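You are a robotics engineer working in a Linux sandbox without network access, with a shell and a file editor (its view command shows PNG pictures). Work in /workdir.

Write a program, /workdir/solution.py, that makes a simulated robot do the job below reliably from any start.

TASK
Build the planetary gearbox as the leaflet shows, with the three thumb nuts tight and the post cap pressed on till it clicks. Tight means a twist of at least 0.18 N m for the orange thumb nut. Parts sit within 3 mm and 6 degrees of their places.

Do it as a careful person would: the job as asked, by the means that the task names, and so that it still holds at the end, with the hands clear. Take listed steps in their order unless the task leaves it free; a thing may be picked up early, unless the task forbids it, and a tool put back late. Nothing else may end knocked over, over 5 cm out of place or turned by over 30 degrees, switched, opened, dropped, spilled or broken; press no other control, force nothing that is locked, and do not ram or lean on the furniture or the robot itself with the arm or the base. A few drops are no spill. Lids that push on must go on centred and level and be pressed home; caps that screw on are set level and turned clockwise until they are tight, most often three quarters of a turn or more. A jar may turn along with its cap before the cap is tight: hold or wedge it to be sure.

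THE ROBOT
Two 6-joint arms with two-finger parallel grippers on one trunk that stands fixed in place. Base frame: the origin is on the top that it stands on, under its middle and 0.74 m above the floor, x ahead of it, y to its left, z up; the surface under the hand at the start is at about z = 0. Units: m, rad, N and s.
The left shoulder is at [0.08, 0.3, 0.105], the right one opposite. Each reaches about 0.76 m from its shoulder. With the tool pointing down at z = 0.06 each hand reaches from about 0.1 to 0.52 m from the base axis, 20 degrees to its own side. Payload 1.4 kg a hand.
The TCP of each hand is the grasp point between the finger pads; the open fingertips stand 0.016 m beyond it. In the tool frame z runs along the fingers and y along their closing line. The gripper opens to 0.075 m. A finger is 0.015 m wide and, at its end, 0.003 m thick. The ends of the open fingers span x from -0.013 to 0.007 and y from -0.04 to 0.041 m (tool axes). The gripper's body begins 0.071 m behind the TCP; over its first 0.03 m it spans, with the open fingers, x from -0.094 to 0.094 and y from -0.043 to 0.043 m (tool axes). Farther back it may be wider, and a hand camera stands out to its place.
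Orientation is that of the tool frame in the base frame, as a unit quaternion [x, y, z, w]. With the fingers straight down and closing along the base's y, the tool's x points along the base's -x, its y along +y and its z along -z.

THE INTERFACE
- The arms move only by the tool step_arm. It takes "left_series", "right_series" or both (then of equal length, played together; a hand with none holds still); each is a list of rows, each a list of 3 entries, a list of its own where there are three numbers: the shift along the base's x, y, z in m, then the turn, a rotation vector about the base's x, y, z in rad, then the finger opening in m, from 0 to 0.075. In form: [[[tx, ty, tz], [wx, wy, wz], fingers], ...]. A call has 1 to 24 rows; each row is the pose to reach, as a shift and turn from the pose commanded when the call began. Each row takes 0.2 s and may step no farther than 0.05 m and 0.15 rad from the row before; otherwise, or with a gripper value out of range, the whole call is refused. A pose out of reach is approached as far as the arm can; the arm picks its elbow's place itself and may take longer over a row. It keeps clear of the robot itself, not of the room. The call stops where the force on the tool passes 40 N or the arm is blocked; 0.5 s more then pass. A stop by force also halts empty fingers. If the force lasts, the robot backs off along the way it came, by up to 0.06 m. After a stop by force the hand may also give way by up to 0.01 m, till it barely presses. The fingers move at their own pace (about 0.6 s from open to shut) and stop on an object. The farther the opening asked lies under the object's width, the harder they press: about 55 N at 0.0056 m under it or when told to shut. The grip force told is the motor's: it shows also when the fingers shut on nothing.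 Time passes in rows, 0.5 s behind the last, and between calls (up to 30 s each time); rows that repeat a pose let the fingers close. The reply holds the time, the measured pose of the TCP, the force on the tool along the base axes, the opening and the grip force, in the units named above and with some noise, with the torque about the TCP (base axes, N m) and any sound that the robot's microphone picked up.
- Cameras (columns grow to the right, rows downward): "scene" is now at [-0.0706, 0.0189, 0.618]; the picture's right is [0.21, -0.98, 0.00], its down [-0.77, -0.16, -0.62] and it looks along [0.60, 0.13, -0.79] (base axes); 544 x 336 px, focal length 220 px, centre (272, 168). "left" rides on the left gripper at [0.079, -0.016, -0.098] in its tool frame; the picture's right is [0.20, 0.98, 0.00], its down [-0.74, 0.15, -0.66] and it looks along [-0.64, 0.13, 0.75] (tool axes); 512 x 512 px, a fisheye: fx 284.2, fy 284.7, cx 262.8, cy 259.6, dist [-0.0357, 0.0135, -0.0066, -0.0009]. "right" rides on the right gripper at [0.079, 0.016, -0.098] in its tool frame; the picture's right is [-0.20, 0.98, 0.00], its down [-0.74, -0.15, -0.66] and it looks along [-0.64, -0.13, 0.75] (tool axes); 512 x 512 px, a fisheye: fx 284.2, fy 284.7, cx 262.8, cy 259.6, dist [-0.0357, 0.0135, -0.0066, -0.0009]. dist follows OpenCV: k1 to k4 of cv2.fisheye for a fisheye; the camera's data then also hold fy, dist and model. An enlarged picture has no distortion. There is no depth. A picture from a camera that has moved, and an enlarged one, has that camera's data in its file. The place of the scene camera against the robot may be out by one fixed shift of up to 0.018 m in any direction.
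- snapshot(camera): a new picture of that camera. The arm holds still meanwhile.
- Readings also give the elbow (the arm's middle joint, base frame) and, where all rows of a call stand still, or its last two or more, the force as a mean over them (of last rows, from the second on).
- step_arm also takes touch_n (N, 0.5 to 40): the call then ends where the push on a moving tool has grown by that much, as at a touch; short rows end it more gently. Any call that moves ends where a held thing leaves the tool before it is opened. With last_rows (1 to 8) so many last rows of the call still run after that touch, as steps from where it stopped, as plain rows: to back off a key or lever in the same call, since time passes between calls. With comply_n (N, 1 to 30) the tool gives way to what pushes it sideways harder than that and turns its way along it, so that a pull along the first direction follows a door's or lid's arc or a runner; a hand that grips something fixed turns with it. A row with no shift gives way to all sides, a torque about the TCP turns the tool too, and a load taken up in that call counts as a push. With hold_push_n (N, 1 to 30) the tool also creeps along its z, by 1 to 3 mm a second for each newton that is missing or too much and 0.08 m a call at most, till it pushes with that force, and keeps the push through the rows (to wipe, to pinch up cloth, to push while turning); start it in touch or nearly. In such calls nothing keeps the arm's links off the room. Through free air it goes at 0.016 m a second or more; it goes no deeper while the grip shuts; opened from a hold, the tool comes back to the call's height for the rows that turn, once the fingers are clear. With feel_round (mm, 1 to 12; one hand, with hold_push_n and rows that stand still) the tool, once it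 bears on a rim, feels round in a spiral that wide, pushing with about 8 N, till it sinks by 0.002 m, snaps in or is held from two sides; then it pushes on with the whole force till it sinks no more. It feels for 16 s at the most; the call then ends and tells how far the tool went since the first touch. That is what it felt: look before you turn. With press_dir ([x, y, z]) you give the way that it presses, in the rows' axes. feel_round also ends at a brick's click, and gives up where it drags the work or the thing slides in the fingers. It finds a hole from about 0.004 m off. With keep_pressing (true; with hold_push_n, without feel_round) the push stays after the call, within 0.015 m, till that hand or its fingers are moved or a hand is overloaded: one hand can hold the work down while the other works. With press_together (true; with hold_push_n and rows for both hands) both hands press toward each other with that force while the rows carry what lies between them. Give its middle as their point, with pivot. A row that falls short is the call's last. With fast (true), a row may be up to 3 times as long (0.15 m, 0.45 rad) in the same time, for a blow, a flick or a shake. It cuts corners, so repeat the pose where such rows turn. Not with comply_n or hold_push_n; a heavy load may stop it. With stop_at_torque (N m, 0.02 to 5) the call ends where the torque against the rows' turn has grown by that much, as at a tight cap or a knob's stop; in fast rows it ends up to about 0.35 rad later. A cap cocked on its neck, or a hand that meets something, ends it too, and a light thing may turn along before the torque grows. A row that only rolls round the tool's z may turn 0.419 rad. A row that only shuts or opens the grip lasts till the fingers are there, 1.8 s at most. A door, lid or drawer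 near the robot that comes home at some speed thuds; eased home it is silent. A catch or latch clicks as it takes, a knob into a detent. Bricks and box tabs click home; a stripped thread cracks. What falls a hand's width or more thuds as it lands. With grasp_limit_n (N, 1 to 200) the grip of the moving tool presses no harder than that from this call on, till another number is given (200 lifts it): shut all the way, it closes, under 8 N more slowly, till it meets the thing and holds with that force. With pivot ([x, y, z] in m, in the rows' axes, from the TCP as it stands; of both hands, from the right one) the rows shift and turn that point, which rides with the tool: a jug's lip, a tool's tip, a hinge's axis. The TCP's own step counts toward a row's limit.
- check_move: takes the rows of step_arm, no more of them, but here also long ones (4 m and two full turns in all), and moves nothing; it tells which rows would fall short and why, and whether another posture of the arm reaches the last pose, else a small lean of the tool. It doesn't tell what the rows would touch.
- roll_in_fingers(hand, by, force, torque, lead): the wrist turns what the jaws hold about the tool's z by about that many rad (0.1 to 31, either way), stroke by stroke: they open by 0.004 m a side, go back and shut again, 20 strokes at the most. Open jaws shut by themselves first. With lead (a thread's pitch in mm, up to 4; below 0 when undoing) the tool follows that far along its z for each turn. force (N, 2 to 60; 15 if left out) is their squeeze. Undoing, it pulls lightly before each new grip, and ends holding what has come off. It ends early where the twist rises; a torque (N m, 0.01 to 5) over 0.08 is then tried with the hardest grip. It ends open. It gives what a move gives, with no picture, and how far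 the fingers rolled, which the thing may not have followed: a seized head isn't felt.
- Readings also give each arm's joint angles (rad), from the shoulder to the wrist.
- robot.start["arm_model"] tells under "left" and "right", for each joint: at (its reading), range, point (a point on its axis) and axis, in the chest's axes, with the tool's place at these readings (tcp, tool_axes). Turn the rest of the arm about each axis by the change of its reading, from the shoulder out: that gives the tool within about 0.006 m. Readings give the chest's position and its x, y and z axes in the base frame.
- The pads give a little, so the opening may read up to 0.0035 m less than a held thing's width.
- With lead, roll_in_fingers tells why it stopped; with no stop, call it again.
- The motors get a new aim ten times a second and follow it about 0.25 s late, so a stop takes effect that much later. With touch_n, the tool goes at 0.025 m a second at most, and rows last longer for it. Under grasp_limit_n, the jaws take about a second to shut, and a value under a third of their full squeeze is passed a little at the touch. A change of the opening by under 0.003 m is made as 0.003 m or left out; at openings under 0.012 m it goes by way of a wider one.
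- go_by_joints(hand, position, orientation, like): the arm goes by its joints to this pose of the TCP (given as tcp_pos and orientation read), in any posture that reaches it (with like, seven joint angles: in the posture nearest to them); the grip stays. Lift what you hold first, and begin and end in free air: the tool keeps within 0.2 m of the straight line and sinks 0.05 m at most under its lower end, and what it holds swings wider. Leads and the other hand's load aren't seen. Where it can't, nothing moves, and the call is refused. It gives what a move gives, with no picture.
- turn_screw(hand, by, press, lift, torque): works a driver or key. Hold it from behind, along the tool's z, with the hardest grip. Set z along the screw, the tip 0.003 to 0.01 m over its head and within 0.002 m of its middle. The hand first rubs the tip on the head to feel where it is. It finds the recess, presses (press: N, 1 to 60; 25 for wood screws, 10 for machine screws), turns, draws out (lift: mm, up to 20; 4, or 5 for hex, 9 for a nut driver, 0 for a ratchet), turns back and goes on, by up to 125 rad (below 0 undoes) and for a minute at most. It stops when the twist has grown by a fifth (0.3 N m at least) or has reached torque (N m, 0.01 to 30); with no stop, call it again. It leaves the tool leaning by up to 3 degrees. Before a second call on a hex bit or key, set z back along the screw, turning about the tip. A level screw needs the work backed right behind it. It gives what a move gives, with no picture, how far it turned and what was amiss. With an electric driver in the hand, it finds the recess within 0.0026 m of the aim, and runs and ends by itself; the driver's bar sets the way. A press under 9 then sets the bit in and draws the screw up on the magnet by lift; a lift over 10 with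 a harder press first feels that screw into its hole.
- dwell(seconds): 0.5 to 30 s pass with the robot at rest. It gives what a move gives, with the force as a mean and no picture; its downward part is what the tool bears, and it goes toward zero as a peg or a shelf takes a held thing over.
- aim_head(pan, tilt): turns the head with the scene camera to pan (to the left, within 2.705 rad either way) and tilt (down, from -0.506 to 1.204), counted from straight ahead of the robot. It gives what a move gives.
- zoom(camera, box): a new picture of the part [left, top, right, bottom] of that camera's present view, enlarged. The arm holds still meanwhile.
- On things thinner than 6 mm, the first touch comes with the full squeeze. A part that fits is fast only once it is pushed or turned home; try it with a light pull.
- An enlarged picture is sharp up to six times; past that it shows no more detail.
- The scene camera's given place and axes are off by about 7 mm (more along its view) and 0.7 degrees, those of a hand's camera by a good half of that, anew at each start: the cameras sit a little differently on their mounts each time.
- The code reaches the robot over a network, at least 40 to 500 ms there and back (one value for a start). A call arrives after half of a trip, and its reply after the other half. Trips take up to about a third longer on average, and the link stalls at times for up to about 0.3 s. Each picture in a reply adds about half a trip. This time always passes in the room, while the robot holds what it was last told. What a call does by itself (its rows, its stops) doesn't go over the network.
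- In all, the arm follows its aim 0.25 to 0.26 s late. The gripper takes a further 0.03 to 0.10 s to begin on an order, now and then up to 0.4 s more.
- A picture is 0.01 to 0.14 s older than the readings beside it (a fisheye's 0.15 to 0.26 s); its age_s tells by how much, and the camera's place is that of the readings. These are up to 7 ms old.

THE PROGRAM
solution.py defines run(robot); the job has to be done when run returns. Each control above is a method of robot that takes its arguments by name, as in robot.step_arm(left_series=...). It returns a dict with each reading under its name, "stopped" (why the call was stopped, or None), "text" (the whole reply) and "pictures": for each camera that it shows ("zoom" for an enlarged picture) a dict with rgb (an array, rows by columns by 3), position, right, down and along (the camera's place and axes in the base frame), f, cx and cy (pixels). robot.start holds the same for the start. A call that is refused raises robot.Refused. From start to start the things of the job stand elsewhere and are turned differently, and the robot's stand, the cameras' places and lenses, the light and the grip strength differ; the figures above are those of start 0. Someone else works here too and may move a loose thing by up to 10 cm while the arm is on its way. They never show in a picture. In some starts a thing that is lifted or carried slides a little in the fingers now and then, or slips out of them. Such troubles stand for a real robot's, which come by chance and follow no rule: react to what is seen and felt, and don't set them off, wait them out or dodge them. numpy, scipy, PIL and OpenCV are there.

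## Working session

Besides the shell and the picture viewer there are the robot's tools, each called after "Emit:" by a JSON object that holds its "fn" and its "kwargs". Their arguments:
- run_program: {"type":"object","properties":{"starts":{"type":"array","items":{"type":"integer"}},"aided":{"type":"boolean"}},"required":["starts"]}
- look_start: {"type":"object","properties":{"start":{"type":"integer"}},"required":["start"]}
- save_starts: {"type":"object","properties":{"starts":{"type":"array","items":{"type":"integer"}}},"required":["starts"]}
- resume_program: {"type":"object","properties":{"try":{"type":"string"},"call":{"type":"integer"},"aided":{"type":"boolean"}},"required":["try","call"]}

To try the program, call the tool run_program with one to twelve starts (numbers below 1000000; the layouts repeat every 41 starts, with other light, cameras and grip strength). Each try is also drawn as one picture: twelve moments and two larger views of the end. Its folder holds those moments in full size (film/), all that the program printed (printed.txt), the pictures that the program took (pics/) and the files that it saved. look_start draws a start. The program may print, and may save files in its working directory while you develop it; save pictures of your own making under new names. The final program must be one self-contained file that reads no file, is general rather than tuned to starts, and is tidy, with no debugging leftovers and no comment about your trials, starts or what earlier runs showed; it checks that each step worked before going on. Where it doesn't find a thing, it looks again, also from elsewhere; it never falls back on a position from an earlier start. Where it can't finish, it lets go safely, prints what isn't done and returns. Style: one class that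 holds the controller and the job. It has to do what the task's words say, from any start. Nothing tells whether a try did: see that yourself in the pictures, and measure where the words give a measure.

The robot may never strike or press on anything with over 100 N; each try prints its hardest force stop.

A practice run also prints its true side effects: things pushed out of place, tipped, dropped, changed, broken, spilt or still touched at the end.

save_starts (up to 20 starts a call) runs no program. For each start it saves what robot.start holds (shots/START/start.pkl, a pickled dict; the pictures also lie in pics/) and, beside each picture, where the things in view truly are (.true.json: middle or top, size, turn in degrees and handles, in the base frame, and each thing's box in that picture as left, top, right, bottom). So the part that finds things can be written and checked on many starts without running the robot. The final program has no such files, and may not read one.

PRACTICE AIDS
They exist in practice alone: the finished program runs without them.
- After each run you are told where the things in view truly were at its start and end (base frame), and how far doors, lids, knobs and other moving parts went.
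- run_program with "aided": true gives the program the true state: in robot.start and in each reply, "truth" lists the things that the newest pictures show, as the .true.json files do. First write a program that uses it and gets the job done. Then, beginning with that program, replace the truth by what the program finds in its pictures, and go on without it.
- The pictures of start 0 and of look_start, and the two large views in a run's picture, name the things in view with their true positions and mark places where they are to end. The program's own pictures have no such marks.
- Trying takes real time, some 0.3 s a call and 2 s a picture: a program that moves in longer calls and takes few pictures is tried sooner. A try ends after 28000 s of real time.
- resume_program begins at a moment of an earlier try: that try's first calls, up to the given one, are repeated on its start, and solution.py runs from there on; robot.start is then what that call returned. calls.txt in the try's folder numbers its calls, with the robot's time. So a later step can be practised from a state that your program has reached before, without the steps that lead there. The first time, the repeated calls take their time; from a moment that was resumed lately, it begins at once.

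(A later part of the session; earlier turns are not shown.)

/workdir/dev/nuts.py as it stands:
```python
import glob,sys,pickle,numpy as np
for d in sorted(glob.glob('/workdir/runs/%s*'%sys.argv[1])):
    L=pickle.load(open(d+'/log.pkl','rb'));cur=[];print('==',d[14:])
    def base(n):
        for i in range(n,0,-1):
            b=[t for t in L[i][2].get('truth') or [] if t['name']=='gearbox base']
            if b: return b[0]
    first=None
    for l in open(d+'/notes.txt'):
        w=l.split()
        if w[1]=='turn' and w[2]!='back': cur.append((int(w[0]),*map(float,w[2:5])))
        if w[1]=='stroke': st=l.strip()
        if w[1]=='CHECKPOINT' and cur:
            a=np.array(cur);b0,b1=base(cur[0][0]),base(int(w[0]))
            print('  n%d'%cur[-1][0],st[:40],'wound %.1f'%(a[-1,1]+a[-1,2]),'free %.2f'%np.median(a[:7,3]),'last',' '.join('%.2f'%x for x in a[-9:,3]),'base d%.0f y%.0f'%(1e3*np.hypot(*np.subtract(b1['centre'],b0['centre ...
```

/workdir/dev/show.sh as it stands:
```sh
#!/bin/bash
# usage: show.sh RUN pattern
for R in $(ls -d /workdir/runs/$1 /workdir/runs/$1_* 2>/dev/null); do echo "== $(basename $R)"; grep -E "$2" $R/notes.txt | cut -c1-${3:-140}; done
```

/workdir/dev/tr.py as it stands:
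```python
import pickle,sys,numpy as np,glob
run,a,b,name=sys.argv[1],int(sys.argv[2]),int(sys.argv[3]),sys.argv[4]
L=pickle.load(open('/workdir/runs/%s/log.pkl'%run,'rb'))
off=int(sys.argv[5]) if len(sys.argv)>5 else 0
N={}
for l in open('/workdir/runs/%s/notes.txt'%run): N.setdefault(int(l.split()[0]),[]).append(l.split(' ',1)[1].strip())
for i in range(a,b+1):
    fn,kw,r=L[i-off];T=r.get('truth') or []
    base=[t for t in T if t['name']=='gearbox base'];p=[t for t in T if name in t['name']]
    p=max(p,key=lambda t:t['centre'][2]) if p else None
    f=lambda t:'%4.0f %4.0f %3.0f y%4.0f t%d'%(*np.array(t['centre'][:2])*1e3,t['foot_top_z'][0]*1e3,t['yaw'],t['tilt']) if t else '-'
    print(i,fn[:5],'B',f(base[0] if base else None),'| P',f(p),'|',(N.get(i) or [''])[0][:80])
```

```bash
cd /workdir; dev/show.sh 040 'SETBACK|jam|END'; python dev/nuts.py 040 | cut -c1-170; grep -E 'plan|SETB|CHECK|resting' runs/040_start287/notes.txt | cut -c1-170
```

```text
== 040_start287
732 jam -0.00228
999 jam -0.0002999
1087 SETBACK the base is not where it was
1097 SETBACK no hand can take the nut to its place
1101 SETBACK no hand can take the nut to its place
1105 SETBACK no hand can take the nut to its place
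1977 CHECKPOINT END t= 2013 real 3678 cpu 130.9
== 040_start288
147 jam -0.00236
165 jam -0.002552
245 SETBACK the carrier is not where it was
594 SETBACK the planet slipped out of the fingers
1705 jam -0.001567
1735 jam -0.001658
1748 jam -0.0008279
1761 jam -0.001223
2076 CHECKPOINT END t= 1833 real 3337 cpu 94.57
== 040_start290
1490 CHECKPOINT END t= 1687 real 3094 cpu 57.79
== 040_start292
663 jam -0.0008722
1035 jam -0.0009597
1408 jam -0.0004136
1488 CHECKPOINT END t= 1897 real 3400 cpu 66.32
== 040_start294
2002 SETBACK the crank is not where it was
2131 CHECKPOINT END t= 1990 real 3555 cpu 93.4
== 040_start302
218 SETBACK the bearing slipped out of the fingers
322 SETBACK the carrier slipped out of the fingers
1404 CHECKPOINT END t= 1643 real 3082 cpu 63.53
== 040_start303
70 SETBACK the bearing is not where it was
1352 CHECKPOINT END t= 2139 real 3713 cpu 91.49
== 040_start305
137 jam -0.002586
806 jam -0.001496
819 jam -0.000982
832 jam -0.0004838
845 jam -0.0004474
858 jam -0.0005022
871 jam -0.0005722
872 SETBACK the nut does not go onto its pin
1646 jam 1.762e-06
1659 jam -0.0005143
1684 CHECKPOINT END t= 2064 real 3740 cpu 93.69
== 040_start287
  n1254 1113 stroke right 8.203 5.76 0.225 wound 38.2 free 0.05 last 0.05 0.03 0.05 0.06 0.26 0.31 0.30 0.35 0.41 base d1 y0
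  n1523 1357 stroke left 6.807 4.712 0.45 wound 38.5 free 0.06 last 0.04 0.06 0.10 0.12 0.19 0.29 0.33 0.40 0.45 base d1 y-1
  n1884 1730 stroke left 7.33 4.014 0 wound 40.2 free 0.03 last 0.01 0.04 0.01 0.08 0.15 0.19 0.28 0.37 0.42 base d1 y0
== 040_start288
  n1245 1125 stroke right 9.25 5.236 0.225 wound 38.2 free 0.05 last 0.02 0.06 0.02 0.05 0.05 0.02 0.11 0.37 0.45 base d1 y1
  n1585 1467 stroke left 7.505 3.491 0.225 wound 38.6 free 0.06 last 0.03 0.04 0.07 0.26 0.25 0.19 0.32 0.43 0.47 base d4 y-4
  n1909 1793 stroke right 9.425 5.411 0 wound 38.5 free 0.04 last 0.03 0.09 0.07 0.07 0.23 0.28 0.33 0.22 0.33 base d3 y-2
== 040_start290
  n842 728 stroke left 8.378 4.189 0.225 wound 38.0 free 0.06 last 0.07 0.07 0.04 0.16 0.20 0.21 0.29 0.40 0.43 base d0 y0
  n1049 934 stroke left 8.727 4.538 0.225 wound 38.1 free 0.05 last 0.05 0.04 0.06 0.10 0.14 0.20 0.28 0.38 0.43 base d2 y2
  n1285 1174 stroke left 8.203 4.014 0.225 wound 38.2 free 0.05 last 0.02 0.06 0.05 0.06 0.06 0.06 0.11 0.39 0.44 base d14 y-8
== 040_start292
  n798 685 stroke left 8.029 3.84 0.225 wound 38.2 free 0.06 last 0.03 0.03 0.08 0.17 0.20 0.24 0.29 0.41 0.52 base d0 y0
  n1189 1079 stroke left 8.203 4.014 0.225 wound 38.0 free 0.03 last 0.04 0.10 0.05 0.16 0.20 0.19 0.28 0.34 0.41 base d6 y5
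  n1363 1254 stroke left 7.679 3.491 0.225 wound 38.2 free 0.04 last 0.06 0.04 0.11 0.14 0.21 0.29 0.31 0.37 0.53 base d3 y0
== 040_start294
  n1246 1129 stroke left 7.33 3.491 0 wound 38.4 free 0.08 last 0.05 0.07 0.07 0.01 0.07 0.13 0.31 0.39 0.49 base d0 y0
  n1557 1429 stroke right 9.25 5.585 0 wound 40.0 free 0.03 last 0.09 0.04 0.05 0.14 0.14 0.20 0.28 0.35 0.39 base d1 y1
  n1734 1621 stroke right 9.25 5.236 0.225 wound 38.4 free 0.04 last 0.07 0.03 0.02 0.04 0.12 0.28 0.22 0.36 0.42 base d4 y3
== 040_start302
  n978 864 stroke left 8.029 3.84 0.225 wound 40.4 free 0.03 last 0.03 0.04 0.03 0.02 0.05 0.24 0.31 0.35 0.45 base d1 y-1
  n1158 1044 stroke left 8.029 3.84 0.225 wound 41.5 free 0.07 last 0.03 0.04 0.02 0.08 0.03 0.11 0.29 0.36 0.45 base d2 y-2
  n1314 1206 stroke left 7.679 3.491 0.225 wound 38.2 free 0.04 last 0.03 0.07 0.11 0.16 0.20 0.27 0.25 0.37 0.40 base d0 y-1
== 040_start303
  n851 684 stroke left 6.458 4.363 0.225 wound 38.1 free 0.06 last 0.06 0.03 0.03 0.11 0.16 0.25 0.31 0.37 0.45 base d1 y0
  n1034 898 stroke left 6.981 4.538 0 wound 38.1 free 0.02 last 0.04 0.06 0.04 0.08 0.07 0.21 0.29 0.36 0.44 base d2 y2
  n1262 1154 stroke left 7.505 3.491 0.225 wound 38.2 free 0.05 last 0.03 0.02 0.06 0.15 0.19 0.26 0.32 0.43 0.46 base d2 y1
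== 040_start305
  n1058 944 stroke left 7.679 3.665 0.225 wound 38.5 free 0.05 last 0.03 0.09 0.05 0.06 0.19 0.19 0.25 0.35 0.40 base d4 y-3
  n1314 1203 stroke left 7.505 3.491 0.225 wound 38.2 free 0.05 last 0.09 0.05 0.09 0.16 0.22 0.23 0.32 0.33 0.41 base d5 y4
  n1536 1361 stroke right 8.029 5.934 0.45 wound 38.5 free 0.05 last 0.07 0.07 0.10 0.06 0.35 0.29 0.21 0.42 0.45 base d1 y-1
48 examine planet  (447.9 254.6 -0.0 y5.7 t0.0) 0.5616  0.4437 0.35
65 examine planet  (261.3 478.8 -0.0 y3.3 t0.0) 0.4557  0.3838 0.35
73 examine planet  (91.3 162.6 -0.0 y3.1 t0.0) 0.4745  0.3738 0.35
73 CHECKPOINT bearing t= 97.1 real 95.22 cpu 9.771
127 plan bearing left 0.4625 (421.8 23.3 10.0 y-74.5 t0.0) (235.0 312.4 0.0 y-0.2 t0.0) (233.9 311.2 18.4 y44.8 t162.8) 0
188 CHECKPOINT carrier t= 172.8 real 154.5 cpu 12.81
188 plan carrier left 0.6195 (423.2 24.5 19.0 y60.9 t0.0) (303.2 164.0 -0.0 y83.5 t0.0) (294.7 155.3 18.2 y-36.5 t162.8) 0
239 CHECKPOINT ring t= 232.1 real 217.8 cpu 14.87
239 plan ring left 1.373 (422.5 23.7 10.0 y-59.3 t0.0) (412.6 400.5 -0.0 y6.2 t0.0) (467.1 372.3 49.4 y51.8 t145.6) 0
308 CHECKPOINT planet t= 310.1 real 327.8 cpu 20.5
308 plan planet left 0.9177 (421.6 53.3 26.5 y-89.4 t0.0) (447.9 254.6 -0.0 y5.7 t0.0) (445.2 254.3 32.5 y5.7 t154.2) 0
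311 examine planet  (448.9 255.0 -0.0 y5.9 t0.0) 0.556  0.4497 0.35
319 at pick planet [0.9 0.1 0.2|0.1 0.2 -0.1]
320 width planet -0.002
325 held planet  (421.9 56.0 107.8 y-90.3 t0.7) 0.5505  [-0.1 0.3 -0.6|0.4 0.2 -0.5]
333 held planet  (421.4 53.2 54.1 y-90.3 t0.1) 0.5247  [0.0 0.2 0.2|-0.1 -0.1 -0.4]
353 on pin planet  (420.2 53.2 26.9 y178.3 t0.2) 0.6064  [-1.1 -0.2 0.8|-0.2 0.1 -2.3]
353 CHECKPOINT planet t= 367.3 real 400 cpu 24.88
502 plan planet right 2.699 (395.7 7.9 26.5 y-59.4 t0.0) (91.3 162.6 -0.0 y3.1 t0.0) (91.5 159.8 32.5 y93.1 t154.2) 0
699 plan planet right 1.019 (395.7 7.9 26.5 y-59.4 t0.0) (91.3 162.6 -0.0 y3.1 t0.0) (91.4 161.0 32.4 y93.1 t162.8) 0
703 examine planet  (89.1 162.0 -0.0 y3.2 t0.0) 0.5604  0.418 0.35
712 at pick planet [-0.0 -0.2 -0.4|0.0 0.2 0.1]
713 width planet -0.0023
719 held planet  (397.1 8.1 108.1 y-58.9 t0.2) 0.5821  [-0.5 0.2 0.3|-0.4 0.4 4.3]
727 held planet  (398.3 7.4 52.2 y-63.3 t0.4) 0.5684  [-0.0 0.0 0.1|0.0 -0.2 0.2]
740 held planet  (397.2 8.4 53.6 y-62.9 t0.2) 0.5878  [-0.0 -0.0 0.0|-0.0 -0.1 0.2]
761 on pin planet  (397.5 8.5 26.8 y177.5 t0.2) 0.5508  [0.3 -0.2 0.2|0.1 0.0 -3.1]
761 CHECKPOINT planet t= 543.2 real 586.1 cpu 37.22
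762 plan planet left 1.697 (449.4 9.2 26.5 y-119.4 t0.0) (261.3 478.8 -0.0 y3.3 t0.0) (261.6 473.5 31.4 y93.3 t135.3) 0
766 examine planet  (261.7 478.9 0.0 y3.3 t0.0) 0.4728  0.4031 0.35
766 examine planet  (261.7 478.9 0.0 y3.3 t0.0) 0.4745  0.4373 0.42
774 at pick planet [-0.3 0.4 -0.2|-0.0 0.2 -0.2]
775 width planet -0.0014
780 held planet  (447.2 12.2 107.0 y-121.8 t0.3) 0.5468  [-1.0 0.5 0.2|-0.2 0.2 -0.2]
788 held planet  (448.9 8.2 52.1 y-121.4 t0.4) 0.5786  [-0.2 0.1 0.2|-0.1 -0.3 -0.1]
793 held planet  (447.8 8.5 50.1 y-120.4 t0.3) 0.5972  [0.1 -0.1 -0.0|0.0 -0.1 -0.1]
814 on pin planet  (449.2 8.4 27.9 y-179.9 t0.2) 0.592  [0.2 0.1 1.2|-0.1 -0.1 -0.5]
814 CHECKPOINT sun t= 613.3 real 684.8 cpu 44.12
896 plan sun left 0.7776 (422.8 23.1 26.5 y90.6 t0.0) (163.4 -15.2 -0.0 y15.1 t0.0) (163.4 -12.4 46.0 y-89.9 t154.2) 0
951 CHECKPOINT cover t= 687.3 real 792.7 cpu 47.4
951 plan cover right 0.9541 (422.8 24.4 58.0 y60.8 t0.0) (343.9 -154.9 -0.0 y68.0 t0.0) (366.9 -136.8 18.3 y38.0 t154.2) 0
1031 CHECKPOINT nut t= 774.7 real 929.2 cpu 52.86
1049 plan nut right 0.5818 (423.8 -37.6 66.0 y-14.3 t0.0) (221.2 31.2 -0.0 y15.8 t0.0) (220.4 29.8 22.4 y60.8 t162.8) 0
1087 SETBACK the base is not where it was
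1097 SETBACK no hand can take the nut to its place
1101 SETBACK no hand can take the nut to its place
1105 SETBACK no hand can take the nut to its place
1261 CHECKPOINT nut t= 1150 real 1686 cpu 86.25
1301 plan nut left 0.7177 (475.5 56.2 66.0 y60.7 t0.0) (198.4 88.0 -0.0 y10.2 t0.0) (197.9 90.7 22.5 y-79.8 t154.2) 0
1530 CHECKPOINT nut t= 1526 real 2548 cpu 100.7
1681 plan nut left 0.5725 (369.3 54.3 66.0 y104.9 t0.0) (129.5 -166.4 -0.0 y11.7 t0.0) (130.4 -165.0 22.4 y-123.3 t162.8) 0
1891 CHECKPOINT crank t= 1903 real 3422 cpu 123.8
1891 plan crank left 0.8848 (421.8 24.5 67.5 y-179.8 t0.0) (355.7 273.1 -0.0 y83.7 t0.0) (356.2 274.7 18.4 y-107.7 t162.8) 0
1934 CHECKPOINT cap t= 1961 real 3568 cpu 127.7
1934 plan cap left 0.3523 (423.2 25.0 79.0 y-14.8 t0.0) (388.2 216.5 -0.0 y-0.3 t0.0) (386.6 217.0 19.9 y-15.3 t162.8) 0
1977 CHECKPOINT END t= 2013 real 3678 cpu 130.9
```

```bash
cd /workdir; awk '$1>=1049 && $1<=1120' runs/040_start287/notes.txt | cut -c1-150; python dev/tr.py 040_start287 1084 1112 nut | cut -c1-80
```

```text
1049 plan nut right 0.5818 (423.8 -37.6 66.0 y-14.3 t0.0) (221.2 31.2 -0.0 y15.8 t0.0) (220.4 29.8 22.4 y60.8 t162.8) 0
1052 examine nut  (221.7 32.5 0.0 y16.8 t0.0) 0.7845  0.783 0.35
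1060 at pick nut [0.6 0.3 0.2|-0.0 0.1 -0.1]
1061 width nut -0.0021
1065 base base  (422.6 24.8 0.2 y-179.2 t0.0) 0.5198  [-0.4 0.2 0.2|0.0 0.0 0.0]
1066 held nut  (424.6 -38.7 107.6 y-14.8 t0.9) 0.7214  [-0.4 0.2 0.4|-0.7 -0.1 -0.7]
1066 fine base  (422.6 24.8 0.2 y-179.3 t0.0) 0.5008  [-0.1 0.0 0.0|-0.0 -0.0 -0.0]
1073 base base  (422.9 24.6 0.2 y-179.2 t0.0) 0.4007  [0.2 -0.2 0.2|0.0 0.0 0.0]
1074 held nut  (422.7 -37.3 82.0 y-14.8 t0.3) 0.754  [-0.2 -0.0 0.1|0.0 0.1 -0.1]
1074 fine base  (422.8 24.6 0.2 y-179.2 t0.0) 0.3973  [-0.0 0.1 0.0|-0.0 -0.0 -0.0]
1074 seen 0.003868 [-1.0 0.3 15.9|0.1 0.3 -0.0]
1075 feel 2.2 0.0007239 [-0.5 -1.0 -1.5|0.2 0.3 -0.1]
1076 feel 0.7 0.0007444 [-0.1 0.1 0.0|0.2 0.2 0.1]
1077 feel -1.3 -0.0007524 [-0.1 0.1 0.5|0.2 0.2 0.1]
1078 feel -3.3 -0.003944 [-0.6 -0.3 -0.6|0.2 0.2 0.1]
1079 lower 0.007856 [-0.2 -0.3 2.2|0.2 0.2 0.1] -0.6 0
1080 lower 0.006531 [-1.0 0.3 3.8|0.0 0.3 0.1] 1.6 0
1081 lower 0.005759 [-0.8 0.1 6.1|0.2 0.2 0.2] 8.3 0
1087 base base  (423.0 26.4 -0.1 y-179.1 t0.0) 0.3264  [0.1 1.9 -0.1|0.0 0.0 0.1]
1087 SETBACK the base is not where it was
1093 examine base  (423.0 24.8 -0.0 y-179.3 t0.0) 0.3853  0.2965 0.35
1094 examine nut  (517.9 -58.5 3.9 y34.4 t40.2) 0.2623  0.2268 0.42
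1094 examine nut  (517.5 -67.9 3.9 y146.3 t39.1) 0.1964  0.2964 0.42
1094 examine nut  (520.6 -55.2 3.9 y-146.4 t39.9) 0.2055  0.301 0.42
1094 examine nut  (517.7 -51.0 3.9 y-119.2 t39.6) 0.2592  0.3126 0.42
1094 examine nut  (510.9 -51.8 3.9 y-24.3 t39.1) 0.2451  0.255 0.42
1094 examine nut  (518.0 -58.3 3.9 y31.0 t39.5) 0.2448  0.3012 0.42
1094 examine nut  (502.0 -56.4 12.9 y98.5 t90.0) 0.1658  0.3089 0.42
1094 examine nut  (520.8 -55.2 13.0 y-173.8 t89.7) 0.1926  0.2274 0.42
1094 examine nut  (527.5 -50.8 12.9 y-128.4 t89.9) 0.2367  0.2366 0.42
1094 examine nut  (510.8 -60.7 16.0 y1.3 t180.0) 0.2132  0.2058 0.42
1095 examine nut  (518.4 -63.0 3.9 y27.8 t39.9) 0.2463  0.3037 0.42
1095 examine nut  (516.6 -68.8 3.9 y144.2 t39.1) 0.2022  0.3057 0.42
1095 examine nut  (519.5 -54.0 3.9 y-150.8 t39.9) 0.2435  0.2883 0.42
1095 examine nut  (518.8 -52.7 3.9 y-149.1 t39.2) 0.2485  0.311 0.42
1095 examine nut  (510.6 -53.6 3.9 y-36.2 t38.6) 0.1879  0.2302 0.42
1095 examine nut  (518.2 -62.7 3.9 y32.4 t39.8) 0.2572  0.3104 0.42
1095 examine nut  (500.7 -56.2 12.9 y97.9 t90.0) 0.1777  0.2983 0.42
1095 examine nut  (515.8 -63.1 12.9 y119.8 t90.4) 0.1954  0.2182 0.42
1095 examine nut  (521.1 -54.0 13.0 y-176.5 t90.1) 0.216  0.231 0.42
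1095 examine nut  (501.8 -42.5 12.9 y-96.8 t90.1) 0.4252  0.3321 0.42
1095 examine nut  (511.3 -60.1 16.0 y0.0 t180.0) 0.2063  0.2281 0.42
1097 SETBACK no hand can take the nut to its place
1101 examine nut  (512.7 -57.0 0.0 y11.1 t0.0) 0.166  0.2012 0.35
1101 examine nut  (511.3 -57.9 3.9 y31.0 t39.7) 0.2861  0.2564 0.42
1101 examine nut  (509.7 -69.7 4.0 y137.8 t40.4) 0.2388  0.339 0.42
1101 examine nut  (513.7 -54.2 3.9 y-148.3 t39.9) 0.2476  0.3238 0.42
1101 examine nut  (512.6 -52.5 3.9 y-148.8 t39.1) 0.2669  0.3238 0.42
1101 examine nut  (504.4 -53.1 3.9 y-34.7 t39.7) 0.1764  0.2071 0.42
1101 examine nut  (510.6 -39.7 3.9 y4.8 t39.6) 0.427  0.3796 0.42
1101 examine nut  (517.0 -49.0 12.9 y-134.1 t90.4) 0.2051  0.2116 0.42
1101 examine nut  (496.1 -56.1 12.9 y93.5 t89.6) 0.2376  0.3374 0.42
1101 examine nut  (509.9 -63.7 12.9 y122.0 t90.2) 0.2004  0.2295 0.42
1101 examine nut  (515.4 -53.8 12.9 y-176.7 t90.0) 0.235  0.2636 0.42
1101 examine nut  (505.2 -58.3 16.0 y143.1 t180.0) 0.1854  0.2158 0.42
1101 SETBACK no hand can take the nut to its place
1105 examine nut  (501.7 -51.2 -0.0 y17.0 t0.0) 0.1754  0.2165 0.35
1105 examine nut  (510.5 -58.6 4.0 y5.1 t40.9) 0.3525  0.3889 0.42
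1105 examine nut  (505.7 -66.4 3.9 y136.6 t39.5) 0.2289  0.3486 0.42
1105 examine nut  (507.1 -65.1 4.0 y134.8 t39.6) 0.2287  0.3519 0.42
1105 examine nut  (509.4 -50.8 4.0 y-144.2 t39.8) 0.2296  0.3348 0.42
1105 examine nut  (505.7 -46.2 3.9 y-120.5 t39.5) 0.2864  0.3366 0.42
1105 examine nut  (511.6 -58.7 3.9 y5.2 t40.6) 0.4702  0.3918 0.42
1105 examine nut  (494.9 -40.1 12.9 y-85.6 t89.3) 0.3524  0.2803 0.42
1105 examine nut  (503.8 -57.6 12.9 y5.0 t89.9) 0.2089  0.2412 0.42
1105 examine nut  (499.0 -54.6 12.9 y79.2 t89.9) 0.1792  0.273 0.42
1105 examine nut  (513.4 -66.3 12.9 y138.3 t89.5) 0.1988  0.2124 0.42
1105 examine nut  (512.0 -51.3 12.9 y-170.9 t90.1) 0.2187  0.2482 0.42
1105 SETBACK no hand can take the nut to its place
1109 examine nut  (493.4 -61.1 0.0 y22.0 t0.0) 0.2247  0.2113 0.35
1109 examine nut  (503.2 -47.8 3.9 y-144.4 t39.2) 0.2733  0.34 0.42
1109 examine nut  (501.3 -59.7 3.9 y-2.4 t40.5) 0.3202  0.3093 0.42
1109 examine nut  (501.4 -60.5 3.9 y2.0 t39.7) 0.2675  0.3222 0.42
1109 examine nut  (496.4 -67.5 3.9 y101.3 t39.6) 0.2581  0.3181 0.42
1109 examine nut  (501.7 -64.4 3.9 y135.7 t39.7) 0.3  0.3894 0.42
1109 examine nut  (504.9 -50.7 4.0 y-146.7 t39.7) 0.2909  0.3801 0.42
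1109 examine nut  (491.2 -72.9 13.0 y93.4 t90.7) 0.264  0.2788 0.42
1109 examine nut  (500.3 -70.5 12.9 y141.4 t90.5) 0.2445  0.2239 0.42
1109 examine nut  (516.1 -51.6 12.9 y-154.0 t89.8) 0.1745  0.2293 0.42
1109 examine nut  (497.0 -58.1 13.0 y-98.1 t89.7) 0.2499  0.2293 0.42
1109 examine nut  (496.1 -54.2 16.0 y0.0 t180.0) 0.2222  0.2443 0.42
1112 base base  (421.3 22.7 -0.4 y-179.4 t0.0) 0.5151  [-1.7 -2.1 -0.4|0.0 0.0 -0.1]
1113 on pin nut  (422.1 -39.6 71.0 y-169.1 t0.4) 0.6188  [0.1 -0.0 5.4|0.2 0.3 10.2]
1113 stroke right 8.203 5.76 0.225
1119 base base  (421.7 25.2 0.8 y-179.1 t0.0) 0.6922  [0.4 2.5 0.8|-0.0 -0.0 0.2]
1084 step_ B  408   10   0 y-179 t0 | P  409  -43  72 y-145 t0 | 
1085 step_ B  408   10   0 y-179 t0 | P  409  -43  72 y-145 t0 | 
1086 dwell B  408   10   0 y-179 t0 | P  409  -43  72 y-145 t0 | 
1087 zoom B  408   10   0 y-179 t0 | P  409  -43  72 y-145 t0 | base base  (423.
1088 step_ B  408   10   0 y-179 t0 | P  409  -43  72 y-145 t0 | 
1089 step_ B  408   10   0 y-179 t0 | P  409  -43  72 y-145 t0 | 
1090 step_ B  408   10   0 y-179 t0 | P  409  -43  72 y-145 t0 | 
1091 dwell B  408   10   0 y-179 t0 | P  409  -43  72 y-145 t0 | 
1092 snaps B  408   10   0 y-179 t0 | P  409  -43  72 y-145 t0 | 
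1093 zoom B  408   10   0 y-179 t0 | P  409  -43  72 y-145 t0 | examine base  (4
1094 zoom B  408   10   0 y-179 t0 | P  409  -43  72 y-145 t0 | examine nut  (51
1095 zoom B  408   10   0 y-179 t0 | P  409  -43  72 y-145 t0 | examine nut  (51
1096 dwell B  408   10   0 y-179 t0 | P  409  -43  72 y-145 t0 | 
1097 snaps B  408   10   0 y-179 t0 | P  409  -43  72 y-145 t0 | SETBACK no hand
1098 step_ B  408   10   0 y-179 t0 | P  409  -43  72 y-145 t0 | 
1099 dwell B  408   10   0 y-179 t0 | P  409  -43  72 y-145 t0 | 
1100 snaps B  408   10   0 y-179 t0 | P  409  -43  72 y-145 t0 | 
1101 zoom B  408   10   0 y-179 t0 | P  409  -43  72 y-145 t0 | examine nut  (51
1102 step_ B  408   10   0 y-179 t0 | P  409  -43  72 y-145 t0 | 
1103 dwell B  408   10   0 y-179 t0 | P  409  -43  72 y-145 t0 | 
1104 snaps B  408   10   0 y-179 t0 | P  409  -43  72 y-145 t0 | 
1105 zoom B  408   10   0 y-179 t0 | P  409  -43  72 y-145 t0 | examine nut  (50
1106 step_ B  408   10   0 y-179 t0 | P  409  -43  72 y-145 t0 | 
1107 dwell B  408   10   0 y-179 t0 | P  409  -43  72 y-145 t0 | 
1108 snaps B  408   10   0 y-179 t0 | P  409  -43  72 y-145 t0 | 
1109 zoom B  408   10   0 y-179 t0 | P  409  -43  72 y-145 t0 | examine nut  (49
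1110 step_ B  408   10   0 y-179 t0 | P  409  -43  72 y-145 t0 | 
1111 dwell B  408   10   0 y-179 t0 | P  409  -43  72 y-145 t0 | 
1112 zoom B  408   10   0 y-179 t0 | P  409  -43  72 y-145 t0 | base base  (421.
```

```bash
cd /workdir; python dev/tr.py 040_start290 1170 1290 nut | cut -c1-150 | awk '{k=$4" "$5" "$8; if(k!=p) print; p=k}'; awk '$1>=1174 && $1<=1215' runs/040_start290/notes.txt | cut -c1-150
```

```text
1170 check B  302  327   0 y -88 t0 | P  264  272  72 y-138 t0 | 
1195 step_ B  301  326   0 y -89 t0 | P  262  271  71 y  98 t0 | turn 4.189 4.189 0.05 [-1.4 -0.4 -1.0|-0.8 0.6 1.5]
1204 step_ B  300  325   0 y -90 t0 | P  261  271  70 y-141 t0 | turn 8.378 4.189 0.04 [-0.9 1.1 -0.3|-0.6 0.2 1.2]
1213 step_ B  300  324   0 y -90 t0 | P  259  271  69 y -21 t0 | turn 12.57 4.189 0.09 [-1.3 0.7 -0.8|-0.8 -0.0 1.4]
1223 step_ B  299  323   0 y -91 t0 | P  258  270  69 y  98 t0 | turn 16.76 4.189 0.1 [-0.4 0.6 -0.8|-0.9 -0.1 1.1]
1233 step_ B  298  322   0 y -92 t0 | P  256  269  68 y-140 t0 | turn 20.94 4.189 -0.02 [-1.6 0.7 -0.8|-1.0 0.6 1.4]
1243 step_ B  297  321   0 y -93 t0 | P  254  269  67 y -20 t0 | turn 25.13 4.189 0.05 [-1.4 -0.5 -0.2|-0.7 0.3 1.4]
1251 step_ B  296  321   0 y -93 t0 | P  254  269  67 y-141 t0 | turn 29.32 2.094 0.03 [0.4 0.4 -0.9|0.1 -0.4 1.3]
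1252 step_ B  297  320   0 y -92 t0 | P  255  268  67 y-165 t0 | turn 31.42 0.4 0.03 [0.5 -0.1 -0.6|-0.4 -0.4 1.0]
1254 step_ B  297  318   0 y -92 t0 | P  255  265  67 y 149 t0 | turn 32.22 0.4 0.04 [1.0 -1.5 -0.5|-1.0 -0.3 0.9]
1255 step_ B  296  318   0 y -93 t0 | P  253  266  67 y 126 t0 | turn 32.62 0.4 0.05 [-0.5 0.4 -1.1|-0.9 0.2 0.9]
1256 step_ B  295  318   0 y -94 t0 | P  251  267  67 y 103 t0 | turn 33.02 0.4 0.03 [-1.7 0.7 -1.2|-0.9 0.6 1.0]
1257 step_ B  294  317   0 y -94 t0 | P  250  267  67 y  97 t0 | turn 33.42 0.0944 0.02 [-2.3 0.3 -1.4|-0.8 0.5 0.7]
1268 step_ B  294  318   0 y -94 t0 | P  250  267  66 y  30 t0 | turn 34.31 0.4 0.01 [1.0 1.0 -0.2|0.5 -0.3 1.1]
1271 step_ B  294  317   0 y -94 t0 | P  250  267  66 y -39 t0 | turn 35.51 0.4 0.06 [0.1 0.3 -0.1|-0.1 -0.9 0.5]
1275 step_ B  293  317   0 y -95 t0 | P  249  267  66 y-129 t0 | turn 37.11 0.4 0.06 [-1.0 0.8 -0.5|-0.5 -0.1 1.4]
1276 step_ B  292  317   0 y -96 t0 | P  247  267  66 y-139 t0 | turn 37.51 0.1888 0.11 [-2.3 1.6 -0.3|-0.4 0.3 1.4]
1174 stroke left 8.203 4.014 0.225
1180 base base  (300.8 328.1 0.1 y-88.2 t0.0) 0.7288  [-1.0 0.3 0.1|-0.0 0.0 0.1]
1182 at nut [0.3 0.4 -0.7|0.1 0.6 1.0]
1185 turn 0 4.189 0.03 [-0.3 0.5 -0.7|-0.6 -0.1 1.0]
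1190 base base  (300.8 327.2 0.1 y-88.5 t0.0) 0.7612  [-0.1 -0.9 0.1|0.0 0.0 -0.3]
1192 at nut [-0.3 1.0 -0.8|0.7 0.8 0.4]
1195 turn 4.189 4.189 0.05 [-1.4 -0.4 -1.0|-0.8 0.6 1.5]
1200 base base  (299.8 325.8 -0.1 y-89.1 t0.0) 0.7564  [-1.0 -1.4 -0.1|0.0 0.0 -0.6]
1201 at nut [-0.1 0.3 0.0|0.7 0.5 0.5]
1204 turn 8.378 4.189 0.04 [-0.9 1.1 -0.3|-0.6 0.2 1.2]
1209 base base  (299.0 325.7 0.0 y-89.7 t0.0) 0.7451  [-0.8 -0.1 0.0|0.0 0.0 -0.6]
1210 at nut [-0.5 0.7 -0.2|0.8 0.8 0.1]
1213 turn 12.57 4.189 0.09 [-1.3 0.7 -0.8|-0.8 -0.0 1.4]
```

```bash
cd /workdir; ls; ls src
```

```text
data
dev
pics
runs
shots
solution.py
src
start0
a_math.py
b_shape.py
c_parts.py
d_fit.py
e_arm.py
f_grid.py
g_room.py
h_find.py
i_kinds.py
p_class.py
q_travel.py
r_look.py
s_plan.py
t_move.py
u_fix.py
v_job.py
```

```bash
cd /workdir; cat src/r_look.py
```

```text
    # ------------------------------------------------------------ finding the parts

    def fingers(self, arm):
        """The fingers as bodies that block the camera's view."""
        return [(model, self.tool(arm) @ pose((0, side * arm.width / 2, 0)))
                for model, side in zip(self.gripper.blockers, (1, -1))]

    def blockers(self, arm, without=None):
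        """All that is known to block a hand camera's view."""
        held = [] if arm.held in (None, without) else [(arm.held.kind.model, self.tool(arm) @ arm.held.in_hand)]
        return self.fingers(arm) + held + self.bodies(without)

    def examine(self, arm, kind, guess, part=None):
        """Look closely where a part is thought to be. Returns its pose, or None if it is not there."""
        middle = apply(guess, kind.middle)
        view = self.view(arm, middle, max(0.05, kind.radius + 0.02))
        others = self.blockers(arm, part)
        floor = floor_map(view, arm.tint, middle, kind.radius + 0.07, 1.2 * MM, others)
        trials = []
        for rest in kind.rests:
            found = [frame for score, frame in sightings(floor, kind, rest)
                     if score > 0.3 and np.linalg.norm(apply(frame, kind.middle) - middle) < 0.03]
            if found and tilt_of(rest) < 0.1:
                trials.append(([found[0] @ trial for trial in kind.trials], 0.35))
            elif found:
                for way in AROUND[::4] if on_its_side(rest) else [0]:
                    yaws = way + np.linspace(-0.5, 0.5, 11)
                    trials.append(([found[0] @ inverse(rest) @ upright(0, 0, 0, yaw) @ rest for yaw in yaws], 0.42))
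        if part is not None:
            trials.append(([guess @ trial for trial in kind.trials] if tilt_of(guess) < 0.1 else [guess], 0.42))
        best = (None, 0.0)
        for frames, needed in trials:
            score, frame = slide(view, kind.model, frames, others, 0.009)
            fallen = on_its_side(frame)
            if fallen:
                frames = [spun(frame, yaw) @ roll for yaw in np.linspace(-0.1, 0.1, 5) for roll in kind.trials]
                score, frame = slide(view, kind.model, frames, others, 0.004)
            if score < 0.2:
                continue
            doubt = (0.01, 0.01, 0.001 * fallen, 0.05 * fallen, 0.05 * fallen, 0.2)
            frame, confirmed = fit_pose([view], kind.model, frame, doubt, others, (7, 4, 3, 2, 2))
            self.note('examine', kind.name, view, frame, confirmed, others, score, needed)
            expected = part is not None and frame[:3, 2] @ guess[:3, 2] > 0.9
            merit = len(visible_edges(view, kind.model, frame, others)[0]) * (confirmed - 0.3 + 0.06 * expected)
            if confirmed > needed and merit > best[1]:
                best = (frame, merit)
            if confirmed > 0.55 and len(kind.rests) == 1:
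                break
        return best[0]

    def lacking(self, kind):
        """How many parts of a kind are not accounted for."""
        known = [self.base, *self.mounted, self.threaded, *self.loose, *[arm.held for arm in self.arms.values()]]
        needed = max(1, [step[0] for step in STEPS].count(kind.name))
        return needed - sum(part is not None and part.kind is kind for part in known)

    def look_round(self, arm, centre, half):
        """Note the parts round a spot that are not known to stand there."""
        floor = floor_map(self.view(arm), arm.tint, centre, half, 1.5 * MM, self.blockers(arm) + self.fixtures())
        kinds = [kind for kind in self.kinds.values()
                 if self.lacking(kind) > 0 or any(part.kind is kind for part in self.loose)]
        guesses = [(score, guess, kind) for kind in kinds for rest in kind.rests
                   for score, guess in sightings(floor, kind, rest)
                   if score > (0.35 if self.lacking(kind) > 0 else 0.55)
                   and -0.12 < guess[0, 3] < self.mat.far + 0.025 and guess[1, 3] < self.mat.left + 0.1]
        examined = []
        for _, guess, kind in sorted(guesses, key=lambda entry: -entry[0] - 3 * entry[2].radius):
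            middle = apply(guess, kind.middle) * (1, 1, 0)
            if room_in(relief(self.bodies(), middle, 0.02, 2 * MM), middle[None]) < 0.006 or any(
                    other is kind and np.linalg.norm(spot - middle) < 0.015 for other, spot in examined):
                continue
            examined.append((kind, middle))
            frame = self.examine(arm, kind, guess)
            if frame is None:
                continue
            part = SimpleNamespace(kind=kind, pose=frame, seat=None, in_hand=None)
            if kind.name == 'base':
                self.base = part
                self.move_base(frame)
                continue
            if self.lacking(kind) <= 0:
                for other in [other for other in self.loose if other.kind is kind and apart(other.pose, frame) < 0.13]:
                    self.confirm(arm, other)
            self.loose.append(part)

    def confirm(self, arm, part):
        """Measure a loose part anew, and forget it if it is gone. Tells whether it is there."""
        frame = self.examine(arm, part.kind, part.pose, part)
        if frame is None:
            self.forget(part)
        else:
            part.pose = copy_like(part.kind, frame, part.pose)
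        return frame is not None

    def forget(self, part):
        """Drop a part from the known ones, and keep in mind where to look for it."""
        self.loose, self.lost_at = [other for other in self.loose if other is not part], part.pose[:3, 3]

    def move_base(self, frame):
        """Note a new pose of the base and of all that is on it."""
        self.base.pose = frame
        for part in self.mounted + [self.threaded] * (self.threaded is not None):
            part.pose = frame @ part.seat

    def search(self, done, near=None):
        """Look over the table from ever new places, first round a spot if one is given, until done() holds."""
        mat = self.mat
        spots = table_spots(-0.05, mat.far + 0.04, mat.right - 0.07, mat.left + 0.09)
        worth = np.where(spots[:, 0] > 0.08, 1.0, 0.3)
        if near is not None:
            worth = worth * (1 + 30 * np.exp(-np.sum((spots - near)[:, :2] ** 2, 1) / 0.1 ** 2))
        for side, farthest in (('left', 0.38), ('left', 0.42), ('right', 0.38), ('left', 0.32)):
            arm, unseen = self.arms[side], worth.copy()
            if done() or (side == 'right' and mat.right > -0.1):
                continue
            self.prepare(arm)
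            postures, shown = self.lookouts(arm, spots, farthest)
            while not done() and len(postures) and (shown @ unseen).max() > 0.5:
                best = np.argmax(shown @ unseen)
                unseen[shown[best]] = 0
                with suppress(Setback):
                    self.travel(arm, postures[best])
                    self.rest()
                    self.look_round(arm, spots[shown[best]].mean(0), 0.27)
        return done()

    def prepare(self, arm):
        """Measure an arm before it is first used."""
        if arm.tint is None:
            self.calibrate(arm)
```

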